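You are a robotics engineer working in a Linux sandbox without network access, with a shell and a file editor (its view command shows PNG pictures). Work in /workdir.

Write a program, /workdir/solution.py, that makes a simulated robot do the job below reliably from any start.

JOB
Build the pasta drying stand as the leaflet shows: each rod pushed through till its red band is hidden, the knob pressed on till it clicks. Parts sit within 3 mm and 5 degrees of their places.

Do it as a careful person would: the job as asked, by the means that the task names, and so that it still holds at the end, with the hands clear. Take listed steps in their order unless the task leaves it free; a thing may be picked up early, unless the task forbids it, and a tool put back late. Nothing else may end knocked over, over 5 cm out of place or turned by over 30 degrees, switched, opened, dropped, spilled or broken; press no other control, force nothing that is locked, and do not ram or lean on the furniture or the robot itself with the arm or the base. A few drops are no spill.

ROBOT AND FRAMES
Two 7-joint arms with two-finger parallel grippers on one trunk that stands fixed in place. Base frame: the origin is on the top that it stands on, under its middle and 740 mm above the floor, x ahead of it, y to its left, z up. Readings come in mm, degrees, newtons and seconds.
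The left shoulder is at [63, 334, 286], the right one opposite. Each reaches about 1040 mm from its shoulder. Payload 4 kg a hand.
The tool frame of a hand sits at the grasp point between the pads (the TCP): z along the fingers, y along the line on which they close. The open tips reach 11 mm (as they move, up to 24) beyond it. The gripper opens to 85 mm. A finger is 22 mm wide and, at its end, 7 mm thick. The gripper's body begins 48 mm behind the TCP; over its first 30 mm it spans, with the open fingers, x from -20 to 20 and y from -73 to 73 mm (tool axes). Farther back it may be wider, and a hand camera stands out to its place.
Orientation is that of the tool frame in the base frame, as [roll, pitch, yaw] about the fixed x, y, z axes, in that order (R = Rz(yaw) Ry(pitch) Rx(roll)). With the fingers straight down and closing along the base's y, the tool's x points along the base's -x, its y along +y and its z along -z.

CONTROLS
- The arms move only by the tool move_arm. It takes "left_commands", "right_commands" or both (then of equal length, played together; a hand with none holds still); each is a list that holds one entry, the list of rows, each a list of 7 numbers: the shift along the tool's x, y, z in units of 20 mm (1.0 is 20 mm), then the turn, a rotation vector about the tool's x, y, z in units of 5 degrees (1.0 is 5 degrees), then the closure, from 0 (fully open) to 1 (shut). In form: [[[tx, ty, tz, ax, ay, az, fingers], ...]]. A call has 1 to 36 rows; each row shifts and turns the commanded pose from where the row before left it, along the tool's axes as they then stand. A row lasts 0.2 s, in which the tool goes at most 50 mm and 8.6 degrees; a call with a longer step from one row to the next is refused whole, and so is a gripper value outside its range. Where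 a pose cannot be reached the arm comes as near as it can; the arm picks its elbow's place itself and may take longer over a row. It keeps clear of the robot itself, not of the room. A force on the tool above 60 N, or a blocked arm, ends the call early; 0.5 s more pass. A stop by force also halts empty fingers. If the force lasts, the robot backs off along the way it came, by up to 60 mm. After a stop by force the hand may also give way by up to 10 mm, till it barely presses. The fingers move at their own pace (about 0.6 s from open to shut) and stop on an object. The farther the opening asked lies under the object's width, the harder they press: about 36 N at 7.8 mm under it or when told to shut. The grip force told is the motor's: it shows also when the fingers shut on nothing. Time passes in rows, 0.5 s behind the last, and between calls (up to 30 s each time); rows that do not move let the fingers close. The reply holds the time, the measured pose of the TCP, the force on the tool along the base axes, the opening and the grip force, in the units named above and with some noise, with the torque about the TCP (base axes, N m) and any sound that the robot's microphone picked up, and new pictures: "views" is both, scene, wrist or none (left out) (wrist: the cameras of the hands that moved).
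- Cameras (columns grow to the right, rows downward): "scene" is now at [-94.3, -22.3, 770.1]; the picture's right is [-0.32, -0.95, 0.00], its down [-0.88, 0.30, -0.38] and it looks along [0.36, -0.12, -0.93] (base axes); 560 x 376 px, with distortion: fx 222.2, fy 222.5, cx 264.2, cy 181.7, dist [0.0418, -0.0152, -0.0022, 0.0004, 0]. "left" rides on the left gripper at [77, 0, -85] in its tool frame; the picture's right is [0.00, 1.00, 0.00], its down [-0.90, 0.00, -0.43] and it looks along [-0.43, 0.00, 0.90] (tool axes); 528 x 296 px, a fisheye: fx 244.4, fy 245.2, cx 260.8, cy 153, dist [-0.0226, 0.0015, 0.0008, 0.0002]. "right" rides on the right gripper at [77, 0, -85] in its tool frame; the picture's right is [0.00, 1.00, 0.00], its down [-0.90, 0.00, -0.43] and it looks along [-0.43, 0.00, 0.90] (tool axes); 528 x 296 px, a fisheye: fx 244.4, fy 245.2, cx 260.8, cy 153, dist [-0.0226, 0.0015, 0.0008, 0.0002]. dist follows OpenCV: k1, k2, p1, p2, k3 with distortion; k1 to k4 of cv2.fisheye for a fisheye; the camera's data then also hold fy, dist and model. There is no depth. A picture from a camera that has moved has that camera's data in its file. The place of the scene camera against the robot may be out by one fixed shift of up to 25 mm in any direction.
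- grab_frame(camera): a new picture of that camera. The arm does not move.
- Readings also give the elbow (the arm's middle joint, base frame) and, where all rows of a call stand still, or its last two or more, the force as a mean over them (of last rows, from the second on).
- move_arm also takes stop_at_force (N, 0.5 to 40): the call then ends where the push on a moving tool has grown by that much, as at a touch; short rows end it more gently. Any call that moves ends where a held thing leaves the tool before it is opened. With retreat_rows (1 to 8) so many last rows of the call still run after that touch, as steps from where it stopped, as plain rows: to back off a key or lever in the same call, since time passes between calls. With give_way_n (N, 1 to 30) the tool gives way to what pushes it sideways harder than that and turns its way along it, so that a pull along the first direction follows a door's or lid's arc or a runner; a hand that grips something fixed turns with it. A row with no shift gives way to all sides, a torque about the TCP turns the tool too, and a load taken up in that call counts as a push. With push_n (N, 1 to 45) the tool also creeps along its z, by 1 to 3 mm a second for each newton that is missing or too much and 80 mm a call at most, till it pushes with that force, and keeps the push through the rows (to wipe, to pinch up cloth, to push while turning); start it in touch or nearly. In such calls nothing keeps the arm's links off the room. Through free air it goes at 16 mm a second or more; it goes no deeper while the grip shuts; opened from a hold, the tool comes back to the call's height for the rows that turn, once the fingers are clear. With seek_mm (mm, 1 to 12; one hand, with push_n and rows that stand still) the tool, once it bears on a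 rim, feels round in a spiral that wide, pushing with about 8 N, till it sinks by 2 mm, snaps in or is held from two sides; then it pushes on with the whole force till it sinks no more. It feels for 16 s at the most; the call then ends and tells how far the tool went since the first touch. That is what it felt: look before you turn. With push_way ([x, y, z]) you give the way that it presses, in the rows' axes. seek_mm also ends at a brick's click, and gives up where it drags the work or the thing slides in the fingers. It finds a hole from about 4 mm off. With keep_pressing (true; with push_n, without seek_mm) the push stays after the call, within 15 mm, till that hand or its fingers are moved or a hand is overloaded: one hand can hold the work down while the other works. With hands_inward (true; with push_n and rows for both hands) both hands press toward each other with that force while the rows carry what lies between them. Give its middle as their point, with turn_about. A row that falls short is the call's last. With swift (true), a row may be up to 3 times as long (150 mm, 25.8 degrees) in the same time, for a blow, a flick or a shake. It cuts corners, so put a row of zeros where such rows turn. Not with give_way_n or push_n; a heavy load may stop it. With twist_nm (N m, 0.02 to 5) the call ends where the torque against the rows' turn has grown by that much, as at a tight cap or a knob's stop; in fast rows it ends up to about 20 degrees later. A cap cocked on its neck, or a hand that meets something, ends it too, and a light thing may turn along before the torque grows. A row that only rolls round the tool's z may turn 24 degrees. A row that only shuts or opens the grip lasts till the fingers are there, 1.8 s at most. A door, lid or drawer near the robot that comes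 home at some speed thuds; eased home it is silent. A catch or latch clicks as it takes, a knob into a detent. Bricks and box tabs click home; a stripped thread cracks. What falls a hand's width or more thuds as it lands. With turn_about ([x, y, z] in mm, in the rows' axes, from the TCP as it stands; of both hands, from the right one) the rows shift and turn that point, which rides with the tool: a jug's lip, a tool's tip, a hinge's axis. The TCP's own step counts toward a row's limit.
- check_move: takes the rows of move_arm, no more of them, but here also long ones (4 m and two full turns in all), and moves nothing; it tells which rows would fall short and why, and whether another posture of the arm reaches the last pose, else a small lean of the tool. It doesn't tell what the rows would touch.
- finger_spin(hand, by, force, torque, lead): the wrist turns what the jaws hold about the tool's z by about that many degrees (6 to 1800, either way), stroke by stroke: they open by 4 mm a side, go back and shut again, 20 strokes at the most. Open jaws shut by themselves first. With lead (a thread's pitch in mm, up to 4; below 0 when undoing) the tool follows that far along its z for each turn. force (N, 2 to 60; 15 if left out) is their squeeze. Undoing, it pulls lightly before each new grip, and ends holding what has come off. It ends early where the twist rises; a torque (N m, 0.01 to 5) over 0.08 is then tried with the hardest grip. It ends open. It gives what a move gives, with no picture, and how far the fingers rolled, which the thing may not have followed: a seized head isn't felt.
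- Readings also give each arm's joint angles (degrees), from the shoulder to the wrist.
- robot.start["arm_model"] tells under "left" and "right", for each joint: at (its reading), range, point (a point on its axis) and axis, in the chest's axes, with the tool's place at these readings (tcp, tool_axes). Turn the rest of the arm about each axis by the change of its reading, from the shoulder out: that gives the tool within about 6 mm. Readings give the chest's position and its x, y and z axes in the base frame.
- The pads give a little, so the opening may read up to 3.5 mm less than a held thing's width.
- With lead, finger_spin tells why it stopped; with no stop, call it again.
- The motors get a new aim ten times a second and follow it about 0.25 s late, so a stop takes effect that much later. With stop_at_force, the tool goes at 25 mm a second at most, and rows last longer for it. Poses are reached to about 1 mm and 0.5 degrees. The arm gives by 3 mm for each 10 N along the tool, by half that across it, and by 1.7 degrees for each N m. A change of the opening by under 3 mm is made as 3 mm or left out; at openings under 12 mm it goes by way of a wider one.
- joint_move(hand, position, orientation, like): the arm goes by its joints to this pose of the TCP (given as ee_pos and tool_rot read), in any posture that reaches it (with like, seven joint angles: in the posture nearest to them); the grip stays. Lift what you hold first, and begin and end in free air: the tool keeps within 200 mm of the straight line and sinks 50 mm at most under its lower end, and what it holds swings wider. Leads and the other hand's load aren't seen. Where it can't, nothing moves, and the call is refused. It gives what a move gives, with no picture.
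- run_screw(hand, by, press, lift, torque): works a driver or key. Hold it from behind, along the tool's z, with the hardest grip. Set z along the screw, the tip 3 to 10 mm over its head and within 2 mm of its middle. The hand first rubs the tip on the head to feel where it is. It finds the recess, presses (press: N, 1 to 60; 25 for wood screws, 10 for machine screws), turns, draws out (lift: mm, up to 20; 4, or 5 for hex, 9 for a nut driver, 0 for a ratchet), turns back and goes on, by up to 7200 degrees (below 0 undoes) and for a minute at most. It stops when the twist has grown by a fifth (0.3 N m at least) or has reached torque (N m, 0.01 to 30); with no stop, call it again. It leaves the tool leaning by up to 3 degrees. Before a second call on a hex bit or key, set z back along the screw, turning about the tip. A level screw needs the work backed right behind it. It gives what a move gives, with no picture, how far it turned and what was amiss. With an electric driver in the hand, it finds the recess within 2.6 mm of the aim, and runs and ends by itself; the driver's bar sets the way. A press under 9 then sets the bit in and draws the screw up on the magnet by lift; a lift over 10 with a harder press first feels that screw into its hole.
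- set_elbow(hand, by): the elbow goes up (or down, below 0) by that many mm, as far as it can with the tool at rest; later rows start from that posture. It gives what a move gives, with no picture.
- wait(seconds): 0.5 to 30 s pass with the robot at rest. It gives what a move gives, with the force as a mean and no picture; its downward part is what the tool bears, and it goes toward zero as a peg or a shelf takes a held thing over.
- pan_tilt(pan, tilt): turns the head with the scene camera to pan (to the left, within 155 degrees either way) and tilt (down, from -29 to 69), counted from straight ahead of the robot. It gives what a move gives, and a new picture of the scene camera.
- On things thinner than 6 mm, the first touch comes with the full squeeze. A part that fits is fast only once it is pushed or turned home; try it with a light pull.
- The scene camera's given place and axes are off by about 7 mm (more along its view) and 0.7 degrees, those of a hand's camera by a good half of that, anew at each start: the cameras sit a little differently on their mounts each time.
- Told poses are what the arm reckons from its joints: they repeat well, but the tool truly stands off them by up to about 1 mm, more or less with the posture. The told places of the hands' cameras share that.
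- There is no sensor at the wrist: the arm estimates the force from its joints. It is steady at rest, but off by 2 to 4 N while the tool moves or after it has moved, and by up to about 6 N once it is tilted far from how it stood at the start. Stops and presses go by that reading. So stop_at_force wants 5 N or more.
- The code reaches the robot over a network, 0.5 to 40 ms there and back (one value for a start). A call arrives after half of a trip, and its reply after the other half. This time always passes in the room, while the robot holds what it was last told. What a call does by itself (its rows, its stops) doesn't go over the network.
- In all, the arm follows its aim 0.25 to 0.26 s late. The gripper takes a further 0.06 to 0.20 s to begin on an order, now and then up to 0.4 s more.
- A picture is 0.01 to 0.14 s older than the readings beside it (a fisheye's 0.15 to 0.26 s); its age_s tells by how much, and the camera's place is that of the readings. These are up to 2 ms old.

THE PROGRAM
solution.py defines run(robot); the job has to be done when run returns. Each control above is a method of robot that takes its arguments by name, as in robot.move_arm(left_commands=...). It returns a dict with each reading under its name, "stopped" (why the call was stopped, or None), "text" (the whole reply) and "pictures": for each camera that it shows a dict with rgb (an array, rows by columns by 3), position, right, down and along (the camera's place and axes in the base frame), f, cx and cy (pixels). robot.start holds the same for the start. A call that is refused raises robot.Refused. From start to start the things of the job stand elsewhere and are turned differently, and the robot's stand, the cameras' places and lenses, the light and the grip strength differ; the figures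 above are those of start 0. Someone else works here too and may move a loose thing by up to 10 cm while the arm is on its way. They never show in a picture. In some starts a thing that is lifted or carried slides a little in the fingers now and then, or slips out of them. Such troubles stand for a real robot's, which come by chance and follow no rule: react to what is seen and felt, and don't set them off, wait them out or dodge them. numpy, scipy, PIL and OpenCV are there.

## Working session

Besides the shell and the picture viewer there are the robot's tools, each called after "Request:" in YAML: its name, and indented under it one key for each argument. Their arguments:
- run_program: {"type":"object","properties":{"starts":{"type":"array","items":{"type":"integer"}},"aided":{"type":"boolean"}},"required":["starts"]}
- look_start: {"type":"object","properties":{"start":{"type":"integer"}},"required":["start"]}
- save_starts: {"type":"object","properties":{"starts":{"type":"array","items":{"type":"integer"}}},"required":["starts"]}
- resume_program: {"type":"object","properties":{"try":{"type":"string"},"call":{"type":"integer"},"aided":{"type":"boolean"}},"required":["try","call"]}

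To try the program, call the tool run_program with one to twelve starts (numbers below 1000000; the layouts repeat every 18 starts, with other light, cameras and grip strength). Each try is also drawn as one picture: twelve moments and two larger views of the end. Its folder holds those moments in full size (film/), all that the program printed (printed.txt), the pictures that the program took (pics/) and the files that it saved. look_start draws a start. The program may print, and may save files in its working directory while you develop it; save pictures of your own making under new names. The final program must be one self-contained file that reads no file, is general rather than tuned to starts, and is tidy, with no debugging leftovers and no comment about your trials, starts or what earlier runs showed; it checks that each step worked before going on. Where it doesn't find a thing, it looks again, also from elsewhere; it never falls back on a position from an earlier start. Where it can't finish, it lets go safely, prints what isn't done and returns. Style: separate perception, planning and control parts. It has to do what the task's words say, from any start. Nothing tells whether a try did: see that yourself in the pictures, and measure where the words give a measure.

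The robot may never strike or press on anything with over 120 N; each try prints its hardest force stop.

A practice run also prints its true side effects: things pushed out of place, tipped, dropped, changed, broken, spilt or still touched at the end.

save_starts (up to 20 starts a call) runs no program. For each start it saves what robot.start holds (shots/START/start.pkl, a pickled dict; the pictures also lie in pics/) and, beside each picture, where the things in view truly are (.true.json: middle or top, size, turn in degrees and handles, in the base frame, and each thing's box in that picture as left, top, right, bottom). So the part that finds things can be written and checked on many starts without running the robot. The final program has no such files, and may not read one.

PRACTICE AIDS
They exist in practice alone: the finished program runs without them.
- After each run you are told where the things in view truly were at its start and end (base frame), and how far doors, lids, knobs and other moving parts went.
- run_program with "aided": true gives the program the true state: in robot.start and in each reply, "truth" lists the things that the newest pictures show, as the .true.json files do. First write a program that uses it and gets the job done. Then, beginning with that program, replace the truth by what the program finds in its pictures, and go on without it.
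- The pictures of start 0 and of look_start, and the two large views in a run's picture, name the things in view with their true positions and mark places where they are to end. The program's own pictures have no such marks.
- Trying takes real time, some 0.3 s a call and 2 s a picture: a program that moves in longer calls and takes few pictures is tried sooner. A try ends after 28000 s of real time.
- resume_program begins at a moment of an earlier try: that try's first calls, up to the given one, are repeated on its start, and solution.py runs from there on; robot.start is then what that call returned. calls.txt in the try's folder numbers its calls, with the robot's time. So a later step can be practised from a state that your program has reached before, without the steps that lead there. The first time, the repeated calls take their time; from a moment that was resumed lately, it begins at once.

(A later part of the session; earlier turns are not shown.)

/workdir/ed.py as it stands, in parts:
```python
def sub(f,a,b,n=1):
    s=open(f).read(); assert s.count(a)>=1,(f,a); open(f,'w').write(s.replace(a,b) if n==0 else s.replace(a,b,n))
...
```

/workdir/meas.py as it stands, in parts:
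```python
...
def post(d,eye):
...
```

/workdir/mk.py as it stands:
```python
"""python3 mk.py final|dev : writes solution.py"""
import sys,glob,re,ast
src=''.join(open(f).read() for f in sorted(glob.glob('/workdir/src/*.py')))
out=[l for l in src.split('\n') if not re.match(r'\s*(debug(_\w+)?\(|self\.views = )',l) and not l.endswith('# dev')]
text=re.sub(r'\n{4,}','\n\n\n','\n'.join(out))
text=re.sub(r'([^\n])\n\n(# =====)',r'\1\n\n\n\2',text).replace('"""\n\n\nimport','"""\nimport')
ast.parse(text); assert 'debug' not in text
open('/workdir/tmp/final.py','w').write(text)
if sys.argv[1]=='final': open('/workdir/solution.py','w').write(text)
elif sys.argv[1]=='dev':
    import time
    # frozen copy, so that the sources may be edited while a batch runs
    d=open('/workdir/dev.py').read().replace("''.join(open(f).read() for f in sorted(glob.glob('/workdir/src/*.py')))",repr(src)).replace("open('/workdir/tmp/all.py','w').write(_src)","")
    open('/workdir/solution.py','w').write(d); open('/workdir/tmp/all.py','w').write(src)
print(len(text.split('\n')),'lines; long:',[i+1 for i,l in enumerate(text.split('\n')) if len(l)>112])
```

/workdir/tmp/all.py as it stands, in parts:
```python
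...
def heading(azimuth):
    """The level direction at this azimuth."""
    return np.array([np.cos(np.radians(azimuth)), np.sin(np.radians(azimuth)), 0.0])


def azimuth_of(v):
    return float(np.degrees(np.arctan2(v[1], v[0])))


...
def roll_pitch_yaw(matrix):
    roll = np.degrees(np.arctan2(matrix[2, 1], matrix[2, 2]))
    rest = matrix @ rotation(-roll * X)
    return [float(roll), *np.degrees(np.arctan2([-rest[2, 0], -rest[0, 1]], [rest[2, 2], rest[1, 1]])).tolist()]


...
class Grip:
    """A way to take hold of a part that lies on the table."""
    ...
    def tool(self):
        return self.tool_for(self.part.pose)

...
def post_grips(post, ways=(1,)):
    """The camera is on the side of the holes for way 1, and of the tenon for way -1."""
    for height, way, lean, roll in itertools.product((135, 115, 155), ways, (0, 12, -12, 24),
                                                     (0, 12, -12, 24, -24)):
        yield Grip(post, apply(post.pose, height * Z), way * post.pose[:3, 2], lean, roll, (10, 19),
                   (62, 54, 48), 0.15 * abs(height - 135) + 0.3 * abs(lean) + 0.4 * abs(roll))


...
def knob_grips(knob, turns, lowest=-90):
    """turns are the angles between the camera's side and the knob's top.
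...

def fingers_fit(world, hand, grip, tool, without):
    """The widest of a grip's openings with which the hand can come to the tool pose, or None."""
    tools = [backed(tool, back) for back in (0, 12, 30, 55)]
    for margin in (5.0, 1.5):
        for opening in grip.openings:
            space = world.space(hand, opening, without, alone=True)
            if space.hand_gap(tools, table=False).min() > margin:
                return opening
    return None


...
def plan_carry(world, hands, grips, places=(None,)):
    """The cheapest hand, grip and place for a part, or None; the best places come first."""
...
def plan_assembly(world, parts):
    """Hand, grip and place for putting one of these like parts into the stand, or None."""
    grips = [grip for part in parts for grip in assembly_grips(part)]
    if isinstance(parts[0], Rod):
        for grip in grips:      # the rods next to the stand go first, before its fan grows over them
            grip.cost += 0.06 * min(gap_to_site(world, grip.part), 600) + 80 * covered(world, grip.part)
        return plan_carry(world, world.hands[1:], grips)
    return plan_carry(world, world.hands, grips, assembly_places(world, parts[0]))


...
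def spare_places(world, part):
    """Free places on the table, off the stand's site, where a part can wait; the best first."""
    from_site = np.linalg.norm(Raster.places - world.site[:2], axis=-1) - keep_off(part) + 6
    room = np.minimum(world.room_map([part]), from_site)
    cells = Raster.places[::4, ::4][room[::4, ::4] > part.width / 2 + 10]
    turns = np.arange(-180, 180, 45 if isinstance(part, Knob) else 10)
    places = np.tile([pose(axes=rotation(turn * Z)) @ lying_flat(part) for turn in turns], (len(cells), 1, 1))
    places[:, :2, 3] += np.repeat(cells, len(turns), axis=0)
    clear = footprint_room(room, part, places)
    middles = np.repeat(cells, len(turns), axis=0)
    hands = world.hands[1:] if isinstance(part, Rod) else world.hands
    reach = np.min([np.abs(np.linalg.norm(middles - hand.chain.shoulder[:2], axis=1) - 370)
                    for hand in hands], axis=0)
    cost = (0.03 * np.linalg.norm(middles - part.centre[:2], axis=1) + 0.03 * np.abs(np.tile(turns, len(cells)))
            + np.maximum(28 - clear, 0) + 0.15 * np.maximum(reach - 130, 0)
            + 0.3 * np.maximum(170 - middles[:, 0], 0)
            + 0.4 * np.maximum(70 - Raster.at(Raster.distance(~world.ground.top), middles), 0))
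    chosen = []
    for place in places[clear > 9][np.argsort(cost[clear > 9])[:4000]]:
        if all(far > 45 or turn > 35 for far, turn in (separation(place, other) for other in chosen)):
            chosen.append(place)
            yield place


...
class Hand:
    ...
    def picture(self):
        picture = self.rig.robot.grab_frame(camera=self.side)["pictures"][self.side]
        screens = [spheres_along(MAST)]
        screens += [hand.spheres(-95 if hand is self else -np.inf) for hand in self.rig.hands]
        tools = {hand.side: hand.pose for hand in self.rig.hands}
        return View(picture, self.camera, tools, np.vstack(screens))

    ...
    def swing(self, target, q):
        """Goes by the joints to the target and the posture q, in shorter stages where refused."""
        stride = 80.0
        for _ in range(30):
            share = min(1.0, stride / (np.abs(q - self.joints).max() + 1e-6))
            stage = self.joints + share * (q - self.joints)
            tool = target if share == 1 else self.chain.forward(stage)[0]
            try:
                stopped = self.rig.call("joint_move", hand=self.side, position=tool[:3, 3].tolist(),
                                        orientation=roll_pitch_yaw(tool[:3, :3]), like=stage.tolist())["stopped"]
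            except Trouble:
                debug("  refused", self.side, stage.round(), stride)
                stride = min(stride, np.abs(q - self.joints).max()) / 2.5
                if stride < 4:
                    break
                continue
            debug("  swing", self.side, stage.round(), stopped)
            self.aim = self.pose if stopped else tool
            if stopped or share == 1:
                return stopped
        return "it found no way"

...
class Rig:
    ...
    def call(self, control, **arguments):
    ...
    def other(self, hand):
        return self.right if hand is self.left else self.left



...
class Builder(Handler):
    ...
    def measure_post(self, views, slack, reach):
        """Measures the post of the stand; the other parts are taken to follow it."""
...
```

```bash
cd /workdir && nproc && cat fake.py | head -80 && python3 mk.py none && awk 'length>112 {print FILENAME": "FNR": "$0}' tmp/final.py
```

```text
2
# kinematic stand-in for the robot: tests planning and control flow, with perfect perception
src=open('/workdir/dev.py').read(); exec(src)
VERB=False
class Refused(Exception): pass
class FakeRobot:
    Refused=Refused
    def __init__(s,n):
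        s.start=pickle.load(open(f'shots/{n}/start.pkl','rb')); s.r={k:v for k,v in s.start.items() if k!='pictures'}
        s.ch={k:Chain(s.start,k) for k in ('left','right')}; s.q={k:np.array(s.start[k+'_joint angles'],float) for k in s.ch}
        s.T={k:s.ch[k].forward(s.q[k])[0] for k in s.ch}; s.w={k:85. for k in s.ch}; s.t=0; s.calls=0; s.pics=0; s.swings=0; s.job=None; s.low=[]
        s.start=s.reply()
    def reply(s,stopped=None):
        r=dict(s.r); s.calls+=1
        for k in s.ch:
            r[k+'_ee_pos']=s.T[k][:3,3]; r[k+'_tool_rot']=roll_pitch_yaw(s.T[k][:3,:3]); r[k+'_joint angles']=s.q[k]; r[k+'_gripper_width']=s.w[k]
        r['stopped']=stopped; r['text']=''; r['time']=round(s.t,1); return r
    def move_arm(s,**k):
        side='left' if 'left_commands' in k else 'right'; stopped=None
        for row in k[side+'_commands'][0]:
            assert np.linalg.norm(row[:3])<=2.5 and np.linalg.norm(row[3:6])<=1.72,row
            T=s.T[side]@pose(np.array(row[:3])*20,rotation(np.array(row[3:6])*5)); q=s.ch[side].follow(s.q[side],T)
            if q is None or s.ch[side].room(q)<0: stopped='short'; break
            s.T[side],s.q[side]=T,q; s.t+=0.2; s.w[side]=85*(1-row[6])
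        s.t+=0.5; r=s.reply(stopped)
        if k.get('stop_at_force',0)>20: r['text']='heard: snap'
        return r
    def joint_move(s,hand,position,orientation,like):
        T=pose(position,Rotation.from_euler('xyz',orientation,degrees=True).as_matrix()); q=s.ch[hand].follow(np.array(like),T)
        s.t+=np.abs(q-s.q[hand]).max()/20+0.5; s.T[hand],s.q[hand]=T,q; s.swings+=1; return s.reply()
class FakeFit:
    def __init__(s,slack,views,*a,**k): s.parts=list(slack); s.support={p:np.full((5,2),20.) for p in slack}
    def share(s,*a): return 0.9
def fake_picture(h):
    h.rig.robot.pics+=1; return types.SimpleNamespace(eye=(h.pose@CAMERA)[:3,3],tools={x.side:x.pose for x in h.rig.hands},camera=h.camera)
Fit=FakeFit; Hand.picture=fake_picture; Hand.holds=lambda s,p: True
try_pivots=lambda *a:None; band_showing=lambda *a:None; best_views=lambda v,*a:v
def _sq(s,p): s.set_opening(p.width,4)
Hand.squeeze=_sq
debug_step=lambda j:None
def debug_trouble(j):
    if VERB: traceback.print_exc()
_debug=debug
def debug(*a):
    if VERB or a[0] in ('site','aside') or a[0]=='take' and (a[1]!='rod' or a[4]>8): _debug('  ',*a)
def fake_job(n):
    R=FakeRobot(n); job=Builder(R); w=job.world
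    P,g=pickle.load(open(f'tmp/world{n}.pkl','rb'))
    def survey():
        job.overview(); w.ground.__dict__.update(g); w.loose=[globals()[k](T) for k,T in P]
        w.ground.to_border=Raster.distance((w.ground.to_fixture==0)|~w.ground.area|Raster.under(BASES)|Raster.under(w.the(Post).capsules_at(w.the(Post).pose)[0],8))
    job.survey=survey; job.search=job.overview
    return job
if __name__=='__main__':
  VERB='-v' in sys.argv
  for n in [int(a) for a in sys.argv[1:] if a!='-v']:
    job=fake_job(n); t0=time.time(); print('LAYOUT',n); job.build(); job.finish(); R=job.rig.robot
    print('  time',round(R.t),'calls',R.calls,'pics',R.pics,'swings',R.swings,'cpu',round(time.time()-t0))
2743 lines; long: [1477, 1496, 1694, 1946, 2061, 2431]
tmp/final.py: 1477:             yield Grip(knob, knob.centre, heading(azimuth_of(top) + turn), way * lean, roll, (8, 14), (60, 52, 44),
tmp/final.py: 1496:     return post_grips(part, (1, -1)) if isinstance(part, Post) else knob_grips(part, (0, 180, 40, -40, 140, -140))
tmp/final.py: 1694:     return plan_carry(later, world.hands[1:] if isinstance(part, Rod) else world.hands, grips, places) is not None
tmp/final.py: 1946:                                         orientation=roll_pitch_yaw(tool[:3, :3]), like=stage.tolist())["stopped"]
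tmp/final.py: 2061:         """After the aim has changed: goes to the first pose anew unless the arm can slide through the others."""
tmp/final.py: 2431:                 self.measure_post([hand.picture(), self.rig.other(hand).picture()], [3, 3, 0.5, 0.3, 0.3, 4], 5.0)
```

```bash
cd /workdir && cat dev.py && cat tmp/inj.py && cat ed.py
```

```text
import glob
_src=''.join(open(f).read() for f in sorted(glob.glob('/workdir/src/*.py')))
exec(compile(_src,'/workdir/tmp/all.py','exec'))
open('/workdir/tmp/all.py','w').write(_src)
import pickle,time
_out=[None]
import builtins
def print(*a,**k):
    if 'file' in k or 'runs' not in __import__('os').getcwd(): return builtins.print(*a,**k)
    _out[0]=_out[0] or open('log.txt','w'); builtins.print(*a,file=_out[0],flush=True)
    if str(a[0]).startswith(('At step','While','Not done','The ','LOST','INJECT')): builtins.print(*a)
def debug(*a): print(*[np.round(x,2) if isinstance(x,(float,np.floating,np.ndarray,tuple)) else x for x in a])
_log=[None]
def debug_reply(r):
    if 'runs' in __import__('os').getcwd():
        _log[0]=_log[0] or open('joints.txt','w')
        print(r['time'],r['left_ee_pos'],r['left_joint angles'],r['right_ee_pos'],r['right_joint angles'],r['left_gripper_width'],r['right_gripper_width'],(r['stopped'] or '')[:70],file=_log[0],flush=True)
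        if r.get('truth'):
            t=r['truth']; t=t['things'] if isinstance(t,dict) else t
            with open('truth.txt','a') as f: print(__import__('json').dumps([r['time'],[[x['name'],x.get('centre'),x.get('yaw'),x.get('tilt')] for x in t]]),file=f)
    for l in r['text'].split('\n'):
        if any(k in l.lower() for k in ('sound','click','thud','heard','crack')): print('  HEARD',l[:150],r['time'])
def d6(T): return np.r_[T[:3,3],rotation_vector(T[:3,:3])].round(2)
def sup(f,p): return ' '.join(f'{int(b)}/{int(a)}' for a,b in f.support[p] if a)
np.set_printoptions(precision=2,suppress=True,linewidth=170)
import sys,types,traceback
_m=types.ModuleType('sol'); _m.__dict__.update(globals()); sys.modules['sol']=_m
for _k,_v in list(globals().items()):
    if isinstance(_v,type) and _v.__module__ in (__name__,'builtins') and _v.__name__==_k and ('class '+_k) in _src: _v.__module__='sol'
def checkpoint(job,name):
    r=job.rig.robot; job.rig.robot=None; rd=job.rig.reading; job.rig.reading={k:v for k,v in rd.items() if k!='pictures'}
    pickle.dump(job,open(name+'.pkl','wb')); job.rig.robot=r
    print('== checkpoint',name,'time',rd['time'])
def restore(robot,path):
    job=pickle.load(open(path,'rb')); job.rig.robot=robot; return job

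def debug_step(job):
    print('== step',len(job.world.built),'done at',job.rig.reading['time'],'cpu',round(time.process_time()))
    if len(job.world.built) in (2,3,12,13): _dump(job,f'step{len(job.world.built)}')
_n=[0]
def _dump(job,name):
    r=job.rig.robot; job.rig.robot=None; rd=job.rig.reading; job.rig.reading={k:v for k,v in rd.items() if k!='pictures'}
    pickle.dump(job,open(name+'.pkl','wb')); job.rig.robot=r; job.rig.reading=rd
def debug_trouble(job):
    _n[0]+=1; print('== TROUBLE',_n[0],'at',job.rig.reading['time'])
    if _n[0]<7: _dump(job,f'trouble{_n[0]}')

import os as _os
_start=int(_os.getcwd().split('start')[-1]) if 'start' in _os.getcwd() else 0
_rng=np.random.default_rng(_start); _cnt=collections.Counter(); _take=Handler.take
_PLAN={'LowerBar':(1,),'UpperBar':(1,),'Post':(1,),'Knob':(1,),'Rod':(1,4,8)}
def _inj_take(self,hand,grip):
    _take(self,hand,grip)
    k=type(grip.part).__name__; _cnt[k]+=1
    if _cnt[k] in _PLAN.get(k,()):
        d=_rng.normal(0,8,3)*[1,1,0]; a=_rng.normal(0,5)
        print('INJECT',k,d.round(),round(a))
        hand.slide(turned(shifted(hand.aim,d),a*Z,hand.aim[:3,3]),speed=60)
        c=hand.closure; hand.set_opening(grip.part.width+10,2); hand.closure=c; hand.play([],3)
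        raise Trouble('injected drop')
Handler.take=_inj_take
def sub(f,a,b,n=1):
    s=open(f).read(); assert s.count(a)>=1,(f,a); open(f,'w').write(s.replace(a,b) if n==0 else s.replace(a,b,n))
def cut(f,a,b,new):
    s=open(f).read(); i=s.index(a); j=s.index(b,i) if b else len(s); open(f,'w').write(s[:i]+new+s[j:])
A='src/a_head.py'; B='src/b_parts.py'; V='src/c1_view.py'; F='src/c2_fit.py'; D='src/c3_find.py'
K='src/d_kin.py'; S='src/e_space.py'; H='src/g_hand.py'; P='src/f_plan.py'; J='src/h_job.py'
```

```bash
cd /workdir && cat > tmp/e1.py <<'EOF'
from ed import *
sub(P,"""            yield Grip(knob, knob.centre, heading(azimuth_of(top) + turn), way * lean, roll, (8, 14), (60, 52, 44),
                       0.3 * abs(lean + tilt - 15) + 0.6 * abs(roll) + 0.05 * abs(turn))""",
"""            yield Grip(knob, knob.centre, heading(azimuth_of(top) + turn), way * lean, roll, (8, 14),
                       (60, 52, 44), 0.3 * abs(lean + tilt - 15) + 0.6 * abs(roll) + 0.05 * abs(turn))""")
sub(P,"""    return post_grips(part, (1, -1)) if isinstance(part, Post) else knob_grips(part, (0, 180, 40, -40, 140, -140))""",
"""    if isinstance(part, Post):
        return post_grips(part, (1, -1))
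    return knob_grips(part, (0, 180, 40, -40, 140, -140))""")
sub(P,"""    return plan_carry(later, world.hands[1:] if isinstance(part, Rod) else world.hands, grips, places) is not None""",
"""    return plan_carry(later, hands_for(world, part), grips, places) is not None""")
sub(P,"""    hands = world.hands[1:] if isinstance(part, Rod) else world.hands
    reach = np.min([np.abs(np.linalg.norm(middles - hand.chain.shoulder[:2], axis=1) - 370)
                    for hand in hands], axis=0)""",
"""    reach = np.min([np.abs(np.linalg.norm(middles - hand.chain.shoulder[:2], axis=1) - 370)
                    for hand in hands_for(world, part)], axis=0)""")
sub(P,'''def fingers_fit(world''','''def hands_for(world, part):
    """The hands that may put a part into the stand; while a rod goes in, the left one holds the post."""
    return world.hands[1:] if isinstance(part, Rod) else world.hands


def fingers_fit(world''')
sub(P,"""        return plan_carry(world, world.hands[1:], grips)
""","""        return plan_carry(world, hands_for(world, parts[0]), grips)
""")
sub(H,"""                stopped = self.rig.call("joint_move", hand=self.side, position=tool[:3, 3].tolist(),
                                        orientation=roll_pitch_yaw(tool[:3, :3]), like=stage.tolist())["stopped"]""",
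"""                stopped = self.rig.call("joint_move", hand=self.side, like=stage.tolist(),
                                        position=tool[:3, 3].tolist(),
                                        orientation=roll_pitch_yaw(tool[:3, :3]))["stopped"]""")
sub(J,'''"""After the aim has changed: goes to the first pose anew unless the arm can slide through the others."""''',
'''"""After a change of aim: goes to the first pose unless the arm can slide through the others."""''')
sub(J,"""                self.measure_post([hand.picture(), self.rig.other(hand).picture()], [3, 3, 0.5, 0.3, 0.3, 4], 5.0)""",
"""                self.measure_post([each.picture() for each in self.hands], [3, 3, 0.5, 0.3, 0.3, 4], 5.0)""")
EOF
PYTHONPATH=. python3 tmp/e1.py && python3 mk.py final && (OMP_NUM_THREADS=1 timeout 560 python3 fake.py 0 1 2 3 4 5 6 7 8 > tmp/fa.txt 2>&1 & OMP_NUM_THREADS=1 timeout 560 python3 fake.py 9 10 11 12 13 14 15 16 17 > tmp/fb.txt 2>&1; wait); cat tmp/fa.txt tmp/fb.txt | cut -c1-140
```

```text
2750 lines; long: []
LAYOUT 0
   site [ 366. -165.    0.]
   aside rod [360.  30.   6.]
   take lower foot bar left [ 212. -261.   15.] 0.0 74 39.1
   take upper foot bar left [193.  -4.  15.] 0.0 74 61.4
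   take post right [319. 162.  27.] 3.0 62 86.2
   take rod right [360.  30.   6.] 12.02 36 201.7
   take rod right [ 324. -454.   19.] 17.05 22 253.5
   take rod right [ 324. -483.   19.] 18.78 22 304.3
   take rod right [ 325. -512.   20.] 20.52 22 355.5
   take rod right [ 324. -541.   20.] 22.26 22 406.9
   take rod right [ 324. -569.   20.] 23.93 22 458.3
   take rod right [ 324. -598.   20.] 25.66 36 510.3
   take rod right [ 324. -657.   19.] 29.19 36 562.3
   take rod right [ 245. -760.    8.] 42.22 36 613.3
   take knob left [408.  67.  17.] 4.11 60 665.8
  HEARD heard: snap 709.9
The stand is built.
  time 739 calls 365 pics 156 swings 15 cpu 42
LAYOUT 1
   site [240.   6.   0.]
   aside knob [300. 258.  17.]
   take knob left [231. 151.  17.] 1.57 60 20.8
   aside rod [ 216. -510.    6.]
   take lower foot bar right [311.  64.  15.] 0.0 74 74.2
   take upper foot bar left [140. 488.  15.] 7.2 74 102.4
   take post left [267. 411.  27.] 3.0 62 146.9
   take rod right [403.  19.   6.] 10.89 36 216.9
   take rod right [ 276. -232.   18.] 13.99 22 269.0
   take rod right [ 276. -261.   18.] 15.74 22 317.0
   take rod right [ 276. -291.   19.] 17.48 36 365.4
   take rod right [ 277. -347.   19.] 20.88 22 414.6
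   take rod right [ 277. -376.   19.] 22.62 22 464.4
   take rod right [ 277. -406.   19.] 24.42 36 514.4
   take rod right [ 318. -485.    8.] 28.95 36 564.7
   take rod right [ 216. -510.    6.] 32.31 36 615.6
   take knob left [300. 258.  17.] 1.6 60 665.9
  HEARD heard: snap 712.7
The stand is built.
  time 734 calls 370 pics 158 swings 20 cpu 40
LAYOUT 2
   site [309. -96.   0.]
   aside knob [456. 246.  17.]
   take knob left [451. -66.  17.] 1.62 60 20.8
   take lower foot bar left [ 248. -190.   15.] 0.0 74 43.7
   take upper foot bar right [215.  63.  15.] 0.0 74 65.6
   take post left [317. 163.  27.] 0.0 62 97.7
   take rod right [ 440. -311.    6.] 13.46 36 175.4
   take rod right [ 325. -482.   18.] 22.82 22 226.6
   take rod right [ 325. -511.   19.] 24.56 22 276.2
   take rod right [ 325. -540.   20.] 26.29 22 326.2
   take rod right [ 325. -567.   20.] 27.95 22 376.2
   take rod right [ 325. -596.   20.] 29.69 22 426.6
   take rod right [ 325. -625.   19.] 31.43 22 476.6
   take rod right [ 325. -655.   19.] 33.22 36 527.0
   take rod right [ 326. -733.    8.] 36.53 36 577.8
   take knob left [456. 246.  17.] 1.6 60 623.2
  HEARD heard: snap 659.2
The stand is built.
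  time 679 calls 337 pics 154 swings 2 cpu 32
LAYOUT 3
   site [243. -81.   0.]
   take lower foot bar left [ 221. -181.   15.] 0.0 74 20.2
   take upper foot bar right [270.  72.  15.] 0.0 74 43.3
   take post left [318. 162.  27.] 0.0 62 76.2
   take rod right [ 325. -425.   19.] 20.31 22 150.3
   take rod right [ 325. -454.   19.] 22.05 22 198.4
   take rod right [ 325. -483.   20.] 23.79 22 247.9
   take rod right [ 325. -512.   20.] 25.54 22 297.8
   take rod right [ 325. -541.   20.] 27.27 22 347.2
   take rod right [ 325. -569.   20.] 28.94 22 397.2
   take rod right [ 325. -598.   21.] 30.67 22 447.6
   take rod right [ 325. -626.   21.] 32.4 29 498.0
   take rod right [ 325. -656.   20.] 34.2 36 548.4
   take knob left [ 363. -292.   16.] 1.85 60 594.2
  HEARD heard: snap 642.1
The stand is built.
  time 663 calls 333 pics 150 swings 6 cpu 30
LAYOUT 4
   site [282. -90.   0.]
   aside rod [ 192. -798.    6.]
   take lower foot bar left [ 180. -238.   15.] 0.0 74 40.7
   take upper foot bar right [194.  30.  15.] 0.0 66 69.5
   take post left [218. 162.  27.] 3.0 62 102.7
   take rod right [ 226. -425.   19.] 19.77 36 195.6
   take rod right [ 226. -483.   19.] 23.25 22 244.4
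   take rod right [ 226. -512.   19.] 24.99 22 293.4
   take rod right [ 226. -541.   20.] 26.73 22 344.4
   take rod right [ 226. -569.   20.] 28.41 22 397.1
   take rod right [ 226. -598.   20.] 30.14 36 446.9
   take rod right [ 226. -657.   20.] 33.67 36 500.1
   take rod right [ 223. -762.    8.] 36.56 36 550.9
   take rod right [ 192. -798.    6.] 37.9 36 602.9
   take knob left [   7. -171.   16.] 1.67 60 650.9
  HEARD heard: snap 696.3
The stand is built.
  time 717 calls 355 pics 154 swings 19 cpu 46
LAYOUT 5
   site [306. -18.   0.]
   take lower foot bar left [243. -49.  15.] 0.0 74 18.6
   take upper foot bar right [275. 165.  15.] 0.0 74 41.1
   take post left [267. 263.  27.] 3.6 62 72.2
   take rod right [ 276. -324.   18.] 18.03 22 148.2
   take rod right [ 276. -353.   19.] 19.77 22 196.2
   take rod right [ 276. -382.   19.] 21.51 22 245.0
   take rod right [ 276. -411.   19.] 23.24 22 295.2
   take rod right [ 276. -440.   19.] 24.98 36 344.6
   take rod right [ 276. -497.   19.] 28.38 22 394.2
   take rod right [ 276. -526.   20.] 30.12 36 444.4
   take rod right [ 212. -468.   17.] 27.36 36 495.0
   take rod right [ 164. -657.    9.] 35.33 36 545.2
   take knob right [ 334. -253.   17.] 4.26 60 590.6
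  HEARD heard: snap 637.0
The stand is built.
  time 669 calls 334 pics 150 swings 7 cpu 34
LAYOUT 6
   site [282. -90.   0.]
   aside knob [300. 294.  17.]
   take knob left [169. -22.  18.] 0.7 60 18.4
   take lower foot bar left [ 193. -134.   15.] 0.0 74 39.3
   take upper foot bar right [276. 127.  15.] 0.0 74 70.7
   take post left [218. 212.  27.] 4.8 62 104.6
   take rod right [ 243. -245.    7.] 10.37 36 184.1
   take rod right [ 225. -404.   19.] 18.49 22 236.1
   take rod right [ 226. -433.   20.] 20.23 22 285.5
   take rod right [ 226. -461.   20.] 21.96 36 335.3
   take rod right [ 226. -519.   20.] 25.38 22 388.7
   take rod right [ 226. -548.   20.] 27.12 22 438.3
   take rod right [ 226. -576.   21.] 28.85 22 488.3
   take rod right [ 226. -606.   21.] 30.65 36 538.5
   take rod right [ 242. -695.    9.] 36.23 36 588.9
   take knob left [300. 294.  17.] 1.6 60 633.7
  HEARD heard: snap 672.6
The stand is built.
  time 696 calls 349 pics 154 swings 16 cpu 27
LAYOUT 7
   site [ 279. -120.    0.]
   aside knob [ 360. -366.   17.]
   take knob left [ 299. -192.   17.] 1.48 60 18.6
   take lower foot bar left [ 171. -208.   15.] 0.0 74 45.7
   take upper foot bar right [211.  33.  15.] 0.0 74 71.6
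   take post left [217. 162.  27.] 3.0 62 105.3
   take rod right [ 226. -424.   19.] 17.92 22 177.2
   take rod right [ 226. -453.   19.] 19.65 22 228.9
   take rod right [ 226. -482.   19.] 21.39 22 278.5
   take rod right [ 226. -511.   19.] 23.13 22 328.3
   take rod right [ 226. -540.   20.] 24.86 22 378.1
   take rod right [ 226. -568.   19.] 26.53 22 427.9
   take rod right [ 227. -597.   20.] 28.27 22 477.7
   take rod right [ 226. -626.   20.] 30.0 36 527.9
   take rod right [ 249. -716.    7.] 35.39 36 578.3
   take knob left [ 360. -366.   17.] 4.14 52 623.1
At step 13: the left arm has no free path to [ 314. -356.  105.].
   take knob right [ 360. -366.   17.] 4.5 60 658.4
  HEARD heard: snap 708.8
The stand is built.
  time 737 calls 360 pics 160 swings 13 cpu 30
LAYOUT 8
   site [ 330. -201.    0.]
   aside knob [372.  54.  17.]
   take knob left [ 359. -155.   17.] 0.0 60 18.4
   take lower foot bar left [ 164. -233.   15.] 0.0 74 38.7
   take upper foot bar left [235.  -3.  15.] 0.0 74 59.0
   take post left [268. 161.  27.] 0.0 62 84.6
   take rod right [ 291. -357.    8.] 10.13 36 173.3
   take rod right [ 274. -454.   20.] 14.89 22 222.3
   take rod right [ 274. -483.   20.] 16.62 22 273.3
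   take rod right [ 273. -512.   20.] 18.35 22 324.5
   take rod right [ 274. -541.   21.] 20.08 22 375.9
   take rod right [ 273. -569.   21.] 21.75 36 427.9
   take rod right [ 274. -627.   21.] 25.21 22 483.7
   take rod right [ 273. -657.   20.] 27.01 36 535.1
   take rod right [ 259. -755.    7.] 36.63 36 586.1
   take knob left [372.  54.  17.] 1.5 60 638.0
  HEARD heard: snap 683.2
The stand is built.
  time 706 calls 355 pics 156 swings 6 cpu 38
LAYOUT 9
   site [294. -21.   0.]
   aside knob [408. 210.  17.]
   take knob left [279. 198.  18.] 2.63 60 27.7
   aside rod [228. 150.   6.]
   take lower foot bar left [232.  38.  15.] 2.0 74 70.7
   take upper foot bar right [314. 289.  15.] 0.0 74 96.8
   take post left [270. 410.  28.] 3.0 62 128.7
   take rod right [ 274. -175.   19.] 8.94 22 207.1
   take rod right [ 274. -204.   19.] 10.67 22 255.9
   take rod right [ 274. -233.   19.] 12.4 22 305.5
   take rod right [ 274. -262.   19.] 14.14 22 354.7
   take rod right [ 274. -291.   19.] 15.87 22 403.7
   take rod right [ 274. -319.   19.] 17.55 22 453.3
   take rod right [ 274. -348.   19.] 19.28 36 502.5
   take rod right [ 252. -534.    8.] 29.01 36 551.9
   take rod right [228. 150.   6.] 11.91 36 608.1
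   take knob left [408. 210.  17.] 1.5 60 691.2
  HEARD heard: snap 737.6
The stand is built.
  time 758 calls 375 pics 160 swings 12 cpu 48
LAYOUT 10
   site [279. -90.   0.]
   aside knob [360. 246.  17.]
   take knob right [319. -64.  17.] 1.65 60 18.4
   aside rod [ 264. -750.    6.]
   take lower foot bar left [ 360. -248.   15.] 0.0 74 78.9
   take upper foot bar right [181.  79.  15.] 0.0 74 103.4
   take post left [218. 162.  27.] 3.0 62 140.7
   take rod right [ 226. -424.   19.] 19.72 36 214.5
   take rod right [ 226. -511.   19.] 24.92 22 267.3
   take rod right [ 226. -568.   20.] 28.33 22 316.7
   take rod right [ 226. -540.   20.] 26.66 36 366.5
   take rod right [ 227. -597.   21.] 30.06 36 416.3
   take rod right [ 227. -656.   20.] 33.59 36 466.3
   take rod right [ 129. -744.    8.] 36.41 36 517.1
   take rod right [ 264. -750.    6.] 37.9 36 569.5
   aside rod [ 276. -318.    6.]
At step 12: the left arm has no free path to [ 239. -293.   90.].
   aside rod [ 276. -318.    6.]
   take rod right [ 276. -318.    6.] 12.93 36 730.4
   take knob left [360. 246.  17.] 1.6 60 799.0
  HEARD heard: snap 838.7
The stand is built.
  time 859 calls 423 pics 174 swings 19 cpu 49
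LAYOUT 11
   site [282. -99.   0.]
   take lower foot bar left [  77. -160.   15.] 0.0 74 19.0
   take upper foot bar right [196.  38.  15.] 0.0 74 41.9
   take post left [219. 163.  27.] 3.0 62 73.8
   take rod right [ 226. -424.   19.] 19.18 22 147.9
   take rod right [ 226. -453.   19.] 20.92 22 196.9
   take rod right [ 226. -482.   19.] 22.66 22 247.3
   take rod right [ 226. -511.   19.] 24.4 22 296.9
   take rod right [ 226. -540.   20.] 26.14 22 346.7
   take rod right [ 226. -568.   19.] 27.81 22 396.5
   take rod right [ 226. -597.   20.] 29.54 36 446.7
   take rod right [ 246. -738.    8.] 36.72 36 496.9
   take rod right [ 202. -656.   19.] 42.68 36 548.5
   take knob left [ 240. -363.   17.] 0.16 60 594.1
  HEARD heard: snap 649.3
The stand is built.
  time 670 calls 333 pics 150 swings 9 cpu 42
LAYOUT 12
   site [279. -84.   0.]
   aside upper foot bar [264. 258.  15.]
   take upper foot bar right [287. -37.  15.] 2.0 74 19.0
   take lower foot bar left [ 102. -227.   15.] 0.0 74 43.2
   take upper foot bar right [264. 258.  15.] 0.0 74 72.6
   take post left [217. 162.  27.] 3.0 62 106.9
   take rod right [ 224. -425.   19.] 20.12 22 182.5
   take rod right [ 224. -454.   19.] 21.85 22 235.3
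   take rod right [ 224. -483.   19.] 23.59 22 285.7
   take rod right [ 224. -512.   20.] 25.33 22 335.3
   take rod right [ 224. -568.   20.] 28.73 22 384.9
   take rod right [ 224. -541.   20.] 27.06 36 434.9
   take rod right [ 224. -597.   21.] 30.46 29 484.9
   take rod right [ 224. -626.   21.] 32.2 36 535.5
   take rod right [ 228. -733.    9.] 36.45 36 586.3
   take knob right [ 352. -309.   17.] 4.3 60 631.5
  HEARD heard: snap 691.6
The stand is built.
  time 714 calls 348 pics 154 swings 8 cpu 28
LAYOUT 13
   site [294.  18.   0.]
   take lower foot bar right [178.  75.  15.] 0.0 74 18.4
   take upper foot bar left [407. 106.  15.] 0.0 74 42.5
   take post left [269. 411.  27.] 3.0 62 72.2
   take rod right [ 274. -138.    7.] 10.5 36 145.8
   take rod right [ 274. -203.   18.] 12.97 22 194.6
   take rod right [ 274. -232.   18.] 14.71 22 243.2
   take rod right [ 274. -261.   18.] 16.43 22 292.0
   take rod right [ 274. -290.   19.] 18.18 36 341.6
   take rod right [ 274. -347.   18.] 21.58 22 390.4
   take rod right [ 274. -376.   19.] 23.32 22 440.0
   take rod right [ 274. -406.   19.] 25.12 36 489.4
   take rod right [ 225. -510.    7.] 29.86 36 539.2
   take knob left [348. 481.  18.] 0.36 60 588.7
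  HEARD heard: snap 633.7
The stand is built.
  time 653 calls 328 pics 150 swings 2 cpu 24
LAYOUT 14
   site [ 282. -192.    0.]
   aside rod [168. -54.   6.]
   aside knob [288. 246.  17.]
   take knob left [ 97. -41.  17.] 4.74 60 41.3
   take lower foot bar left [ 183. -241.   15.] 0.0 74 65.0
   take upper foot bar right [272.  92.  15.] 0.0 60 89.1
   take post left [217. 162.  27.] 3.0 62 122.0
   take rod right [168. -54.   6.] 12.27 36 196.0
   take rod right [ 226. -424.   19.] 13.61 22 253.2
   take rod right [ 226. -453.   20.] 15.34 36 302.8
   take rod right [ 226. -511.   19.] 18.81 22 353.6
   take rod right [ 227. -540.   19.] 20.55 22 404.0
   take rod right [ 227. -568.   19.] 22.22 22 454.8
   take rod right [ 227. -597.   20.] 23.95 22 505.4
   take rod right [ 227. -626.   20.] 25.68 36 556.0
   take rod right [ 112. -761.    7.] 34.42 36 606.4
   take knob right [288. 246.  17.] 1.5 60 657.1
  HEARD heard: snap 697.4
The stand is built.
  time 722 calls 357 pics 157 swings 11 cpu 30
LAYOUT 15
   site [ 312. -159.    0.]
   aside knob [384.  90.  17.]
   take knob left [ 323. -135.   17.] 1.07 60 18.8
   take lower foot bar left [ 307. -294.   15.] 0.0 74 40.9
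   take upper foot bar right [255.  36.  15.] 0.0 74 67.6
   take post left [268. 212.  27.] 0.0 62 99.7
   take rod right [ 274. -374.   19.] 12.58 22 176.5
   take rod right [ 274. -403.   19.] 14.32 22 236.5
   take rod right [ 274. -432.   19.] 16.05 22 286.5
   take rod right [ 274. -461.   19.] 17.78 22 336.9
   take rod right [ 274. -490.   19.] 19.52 36 387.3
   take rod right [ 274. -547.   19.] 22.92 22 438.9
   take rod right [ 274. -575.   20.] 24.65 29 489.7
   take rod right [ 274. -605.   20.] 26.44 36 540.3
   take rod right [ 209. -698.    7.] 33.03 36 590.7
   take knob left [384.  90.  17.] 1.6 60 640.8
  HEARD heard: snap 688.2
The stand is built.
  time 711 calls 348 pics 154 swings 10 cpu 33
LAYOUT 16
   site [ 279. -102.    0.]
   aside knob [ 360. -354.   17.]
   take knob right [313. -98.  17.] 2.04 52 18.8
   aside rod [252. 102.   6.]
   take lower foot bar left [ 156. -182.   15.] 0.0 74 71.1
   take upper foot bar right [236.  30.  15.] 0.0 66 94.4
   take post left [220. 162.  27.] 3.0 62 126.5
   take rod right [252. 102.   6.] 13.79 36 196.8
   take rod right [ 224. -454.   19.] 20.83 22 250.4
   take rod right [ 224. -483.   19.] 22.56 22 300.8
   take rod right [ 224. -512.   20.] 24.3 36 350.4
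   take rod right [ 224. -598.   20.] 29.45 22 400.0
   take rod right [ 223. -569.   19.] 27.72 36 450.2
   take rod right [ 224. -627.   21.] 31.19 22 500.2
   take rod right [ 223. -657.   19.] 32.99 36 550.8
   take rod right [ 242. -767.    7.] 37.3 36 601.6
   take knob right [ 360. -354.   17.] 1.6 60 646.8
  HEARD heard: snap 694.2
The stand is built.
  time 717 calls 357 pics 158 swings 7 cpu 35
LAYOUT 17
   site [240. -24.   0.]
   aside rod [ 300. -282.    6.]
   aside upper foot bar [264. 258.  15.]
   take upper foot bar right [347. -45.  15.] 0.0 74 38.3
   take lower foot bar left [ 187. -203.   15.] 0.0 74 65.5
   take upper foot bar right [264. 258.  15.] 0.0 74 95.3
   take post left [218. 161.  27.] 3.0 62 128.2
   take rod right [ 300. -282.    6.] 14.32 36 215.8
   take rod right [ 225. -424.   19.] 23.69 22 265.2
   take rod right [ 225. -453.   19.] 25.42 22 314.0
   take rod right [ 225. -482.   19.] 27.16 22 367.2
   take rod right [ 225. -511.   19.] 28.89 36 416.6
   take rod right [ 225. -597.   19.] 34.03 22 466.9
   take rod right [ 224. -568.   18.] 32.3 36 518.1
   take rod right [ 225. -626.   19.] 35.77 36 569.7
   take rod right [ 173. -767.    8.] 36.83 36 621.6
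   take knob left [  97. -217.   17.] 0.73 60 677.5
At step 13: the left arm has no free path to [  76. -191.  110.].
   take knob left [  97. -217.   17.] 0.73 60 712.9
  HEARD heard: snap 761.3
The stand is built.
  time 780 calls 384 pics 164 swings 26 cpu 57
```

```bash
cd /workdir && python3 mk.py dev
```

```text
2750 lines; long: []
```

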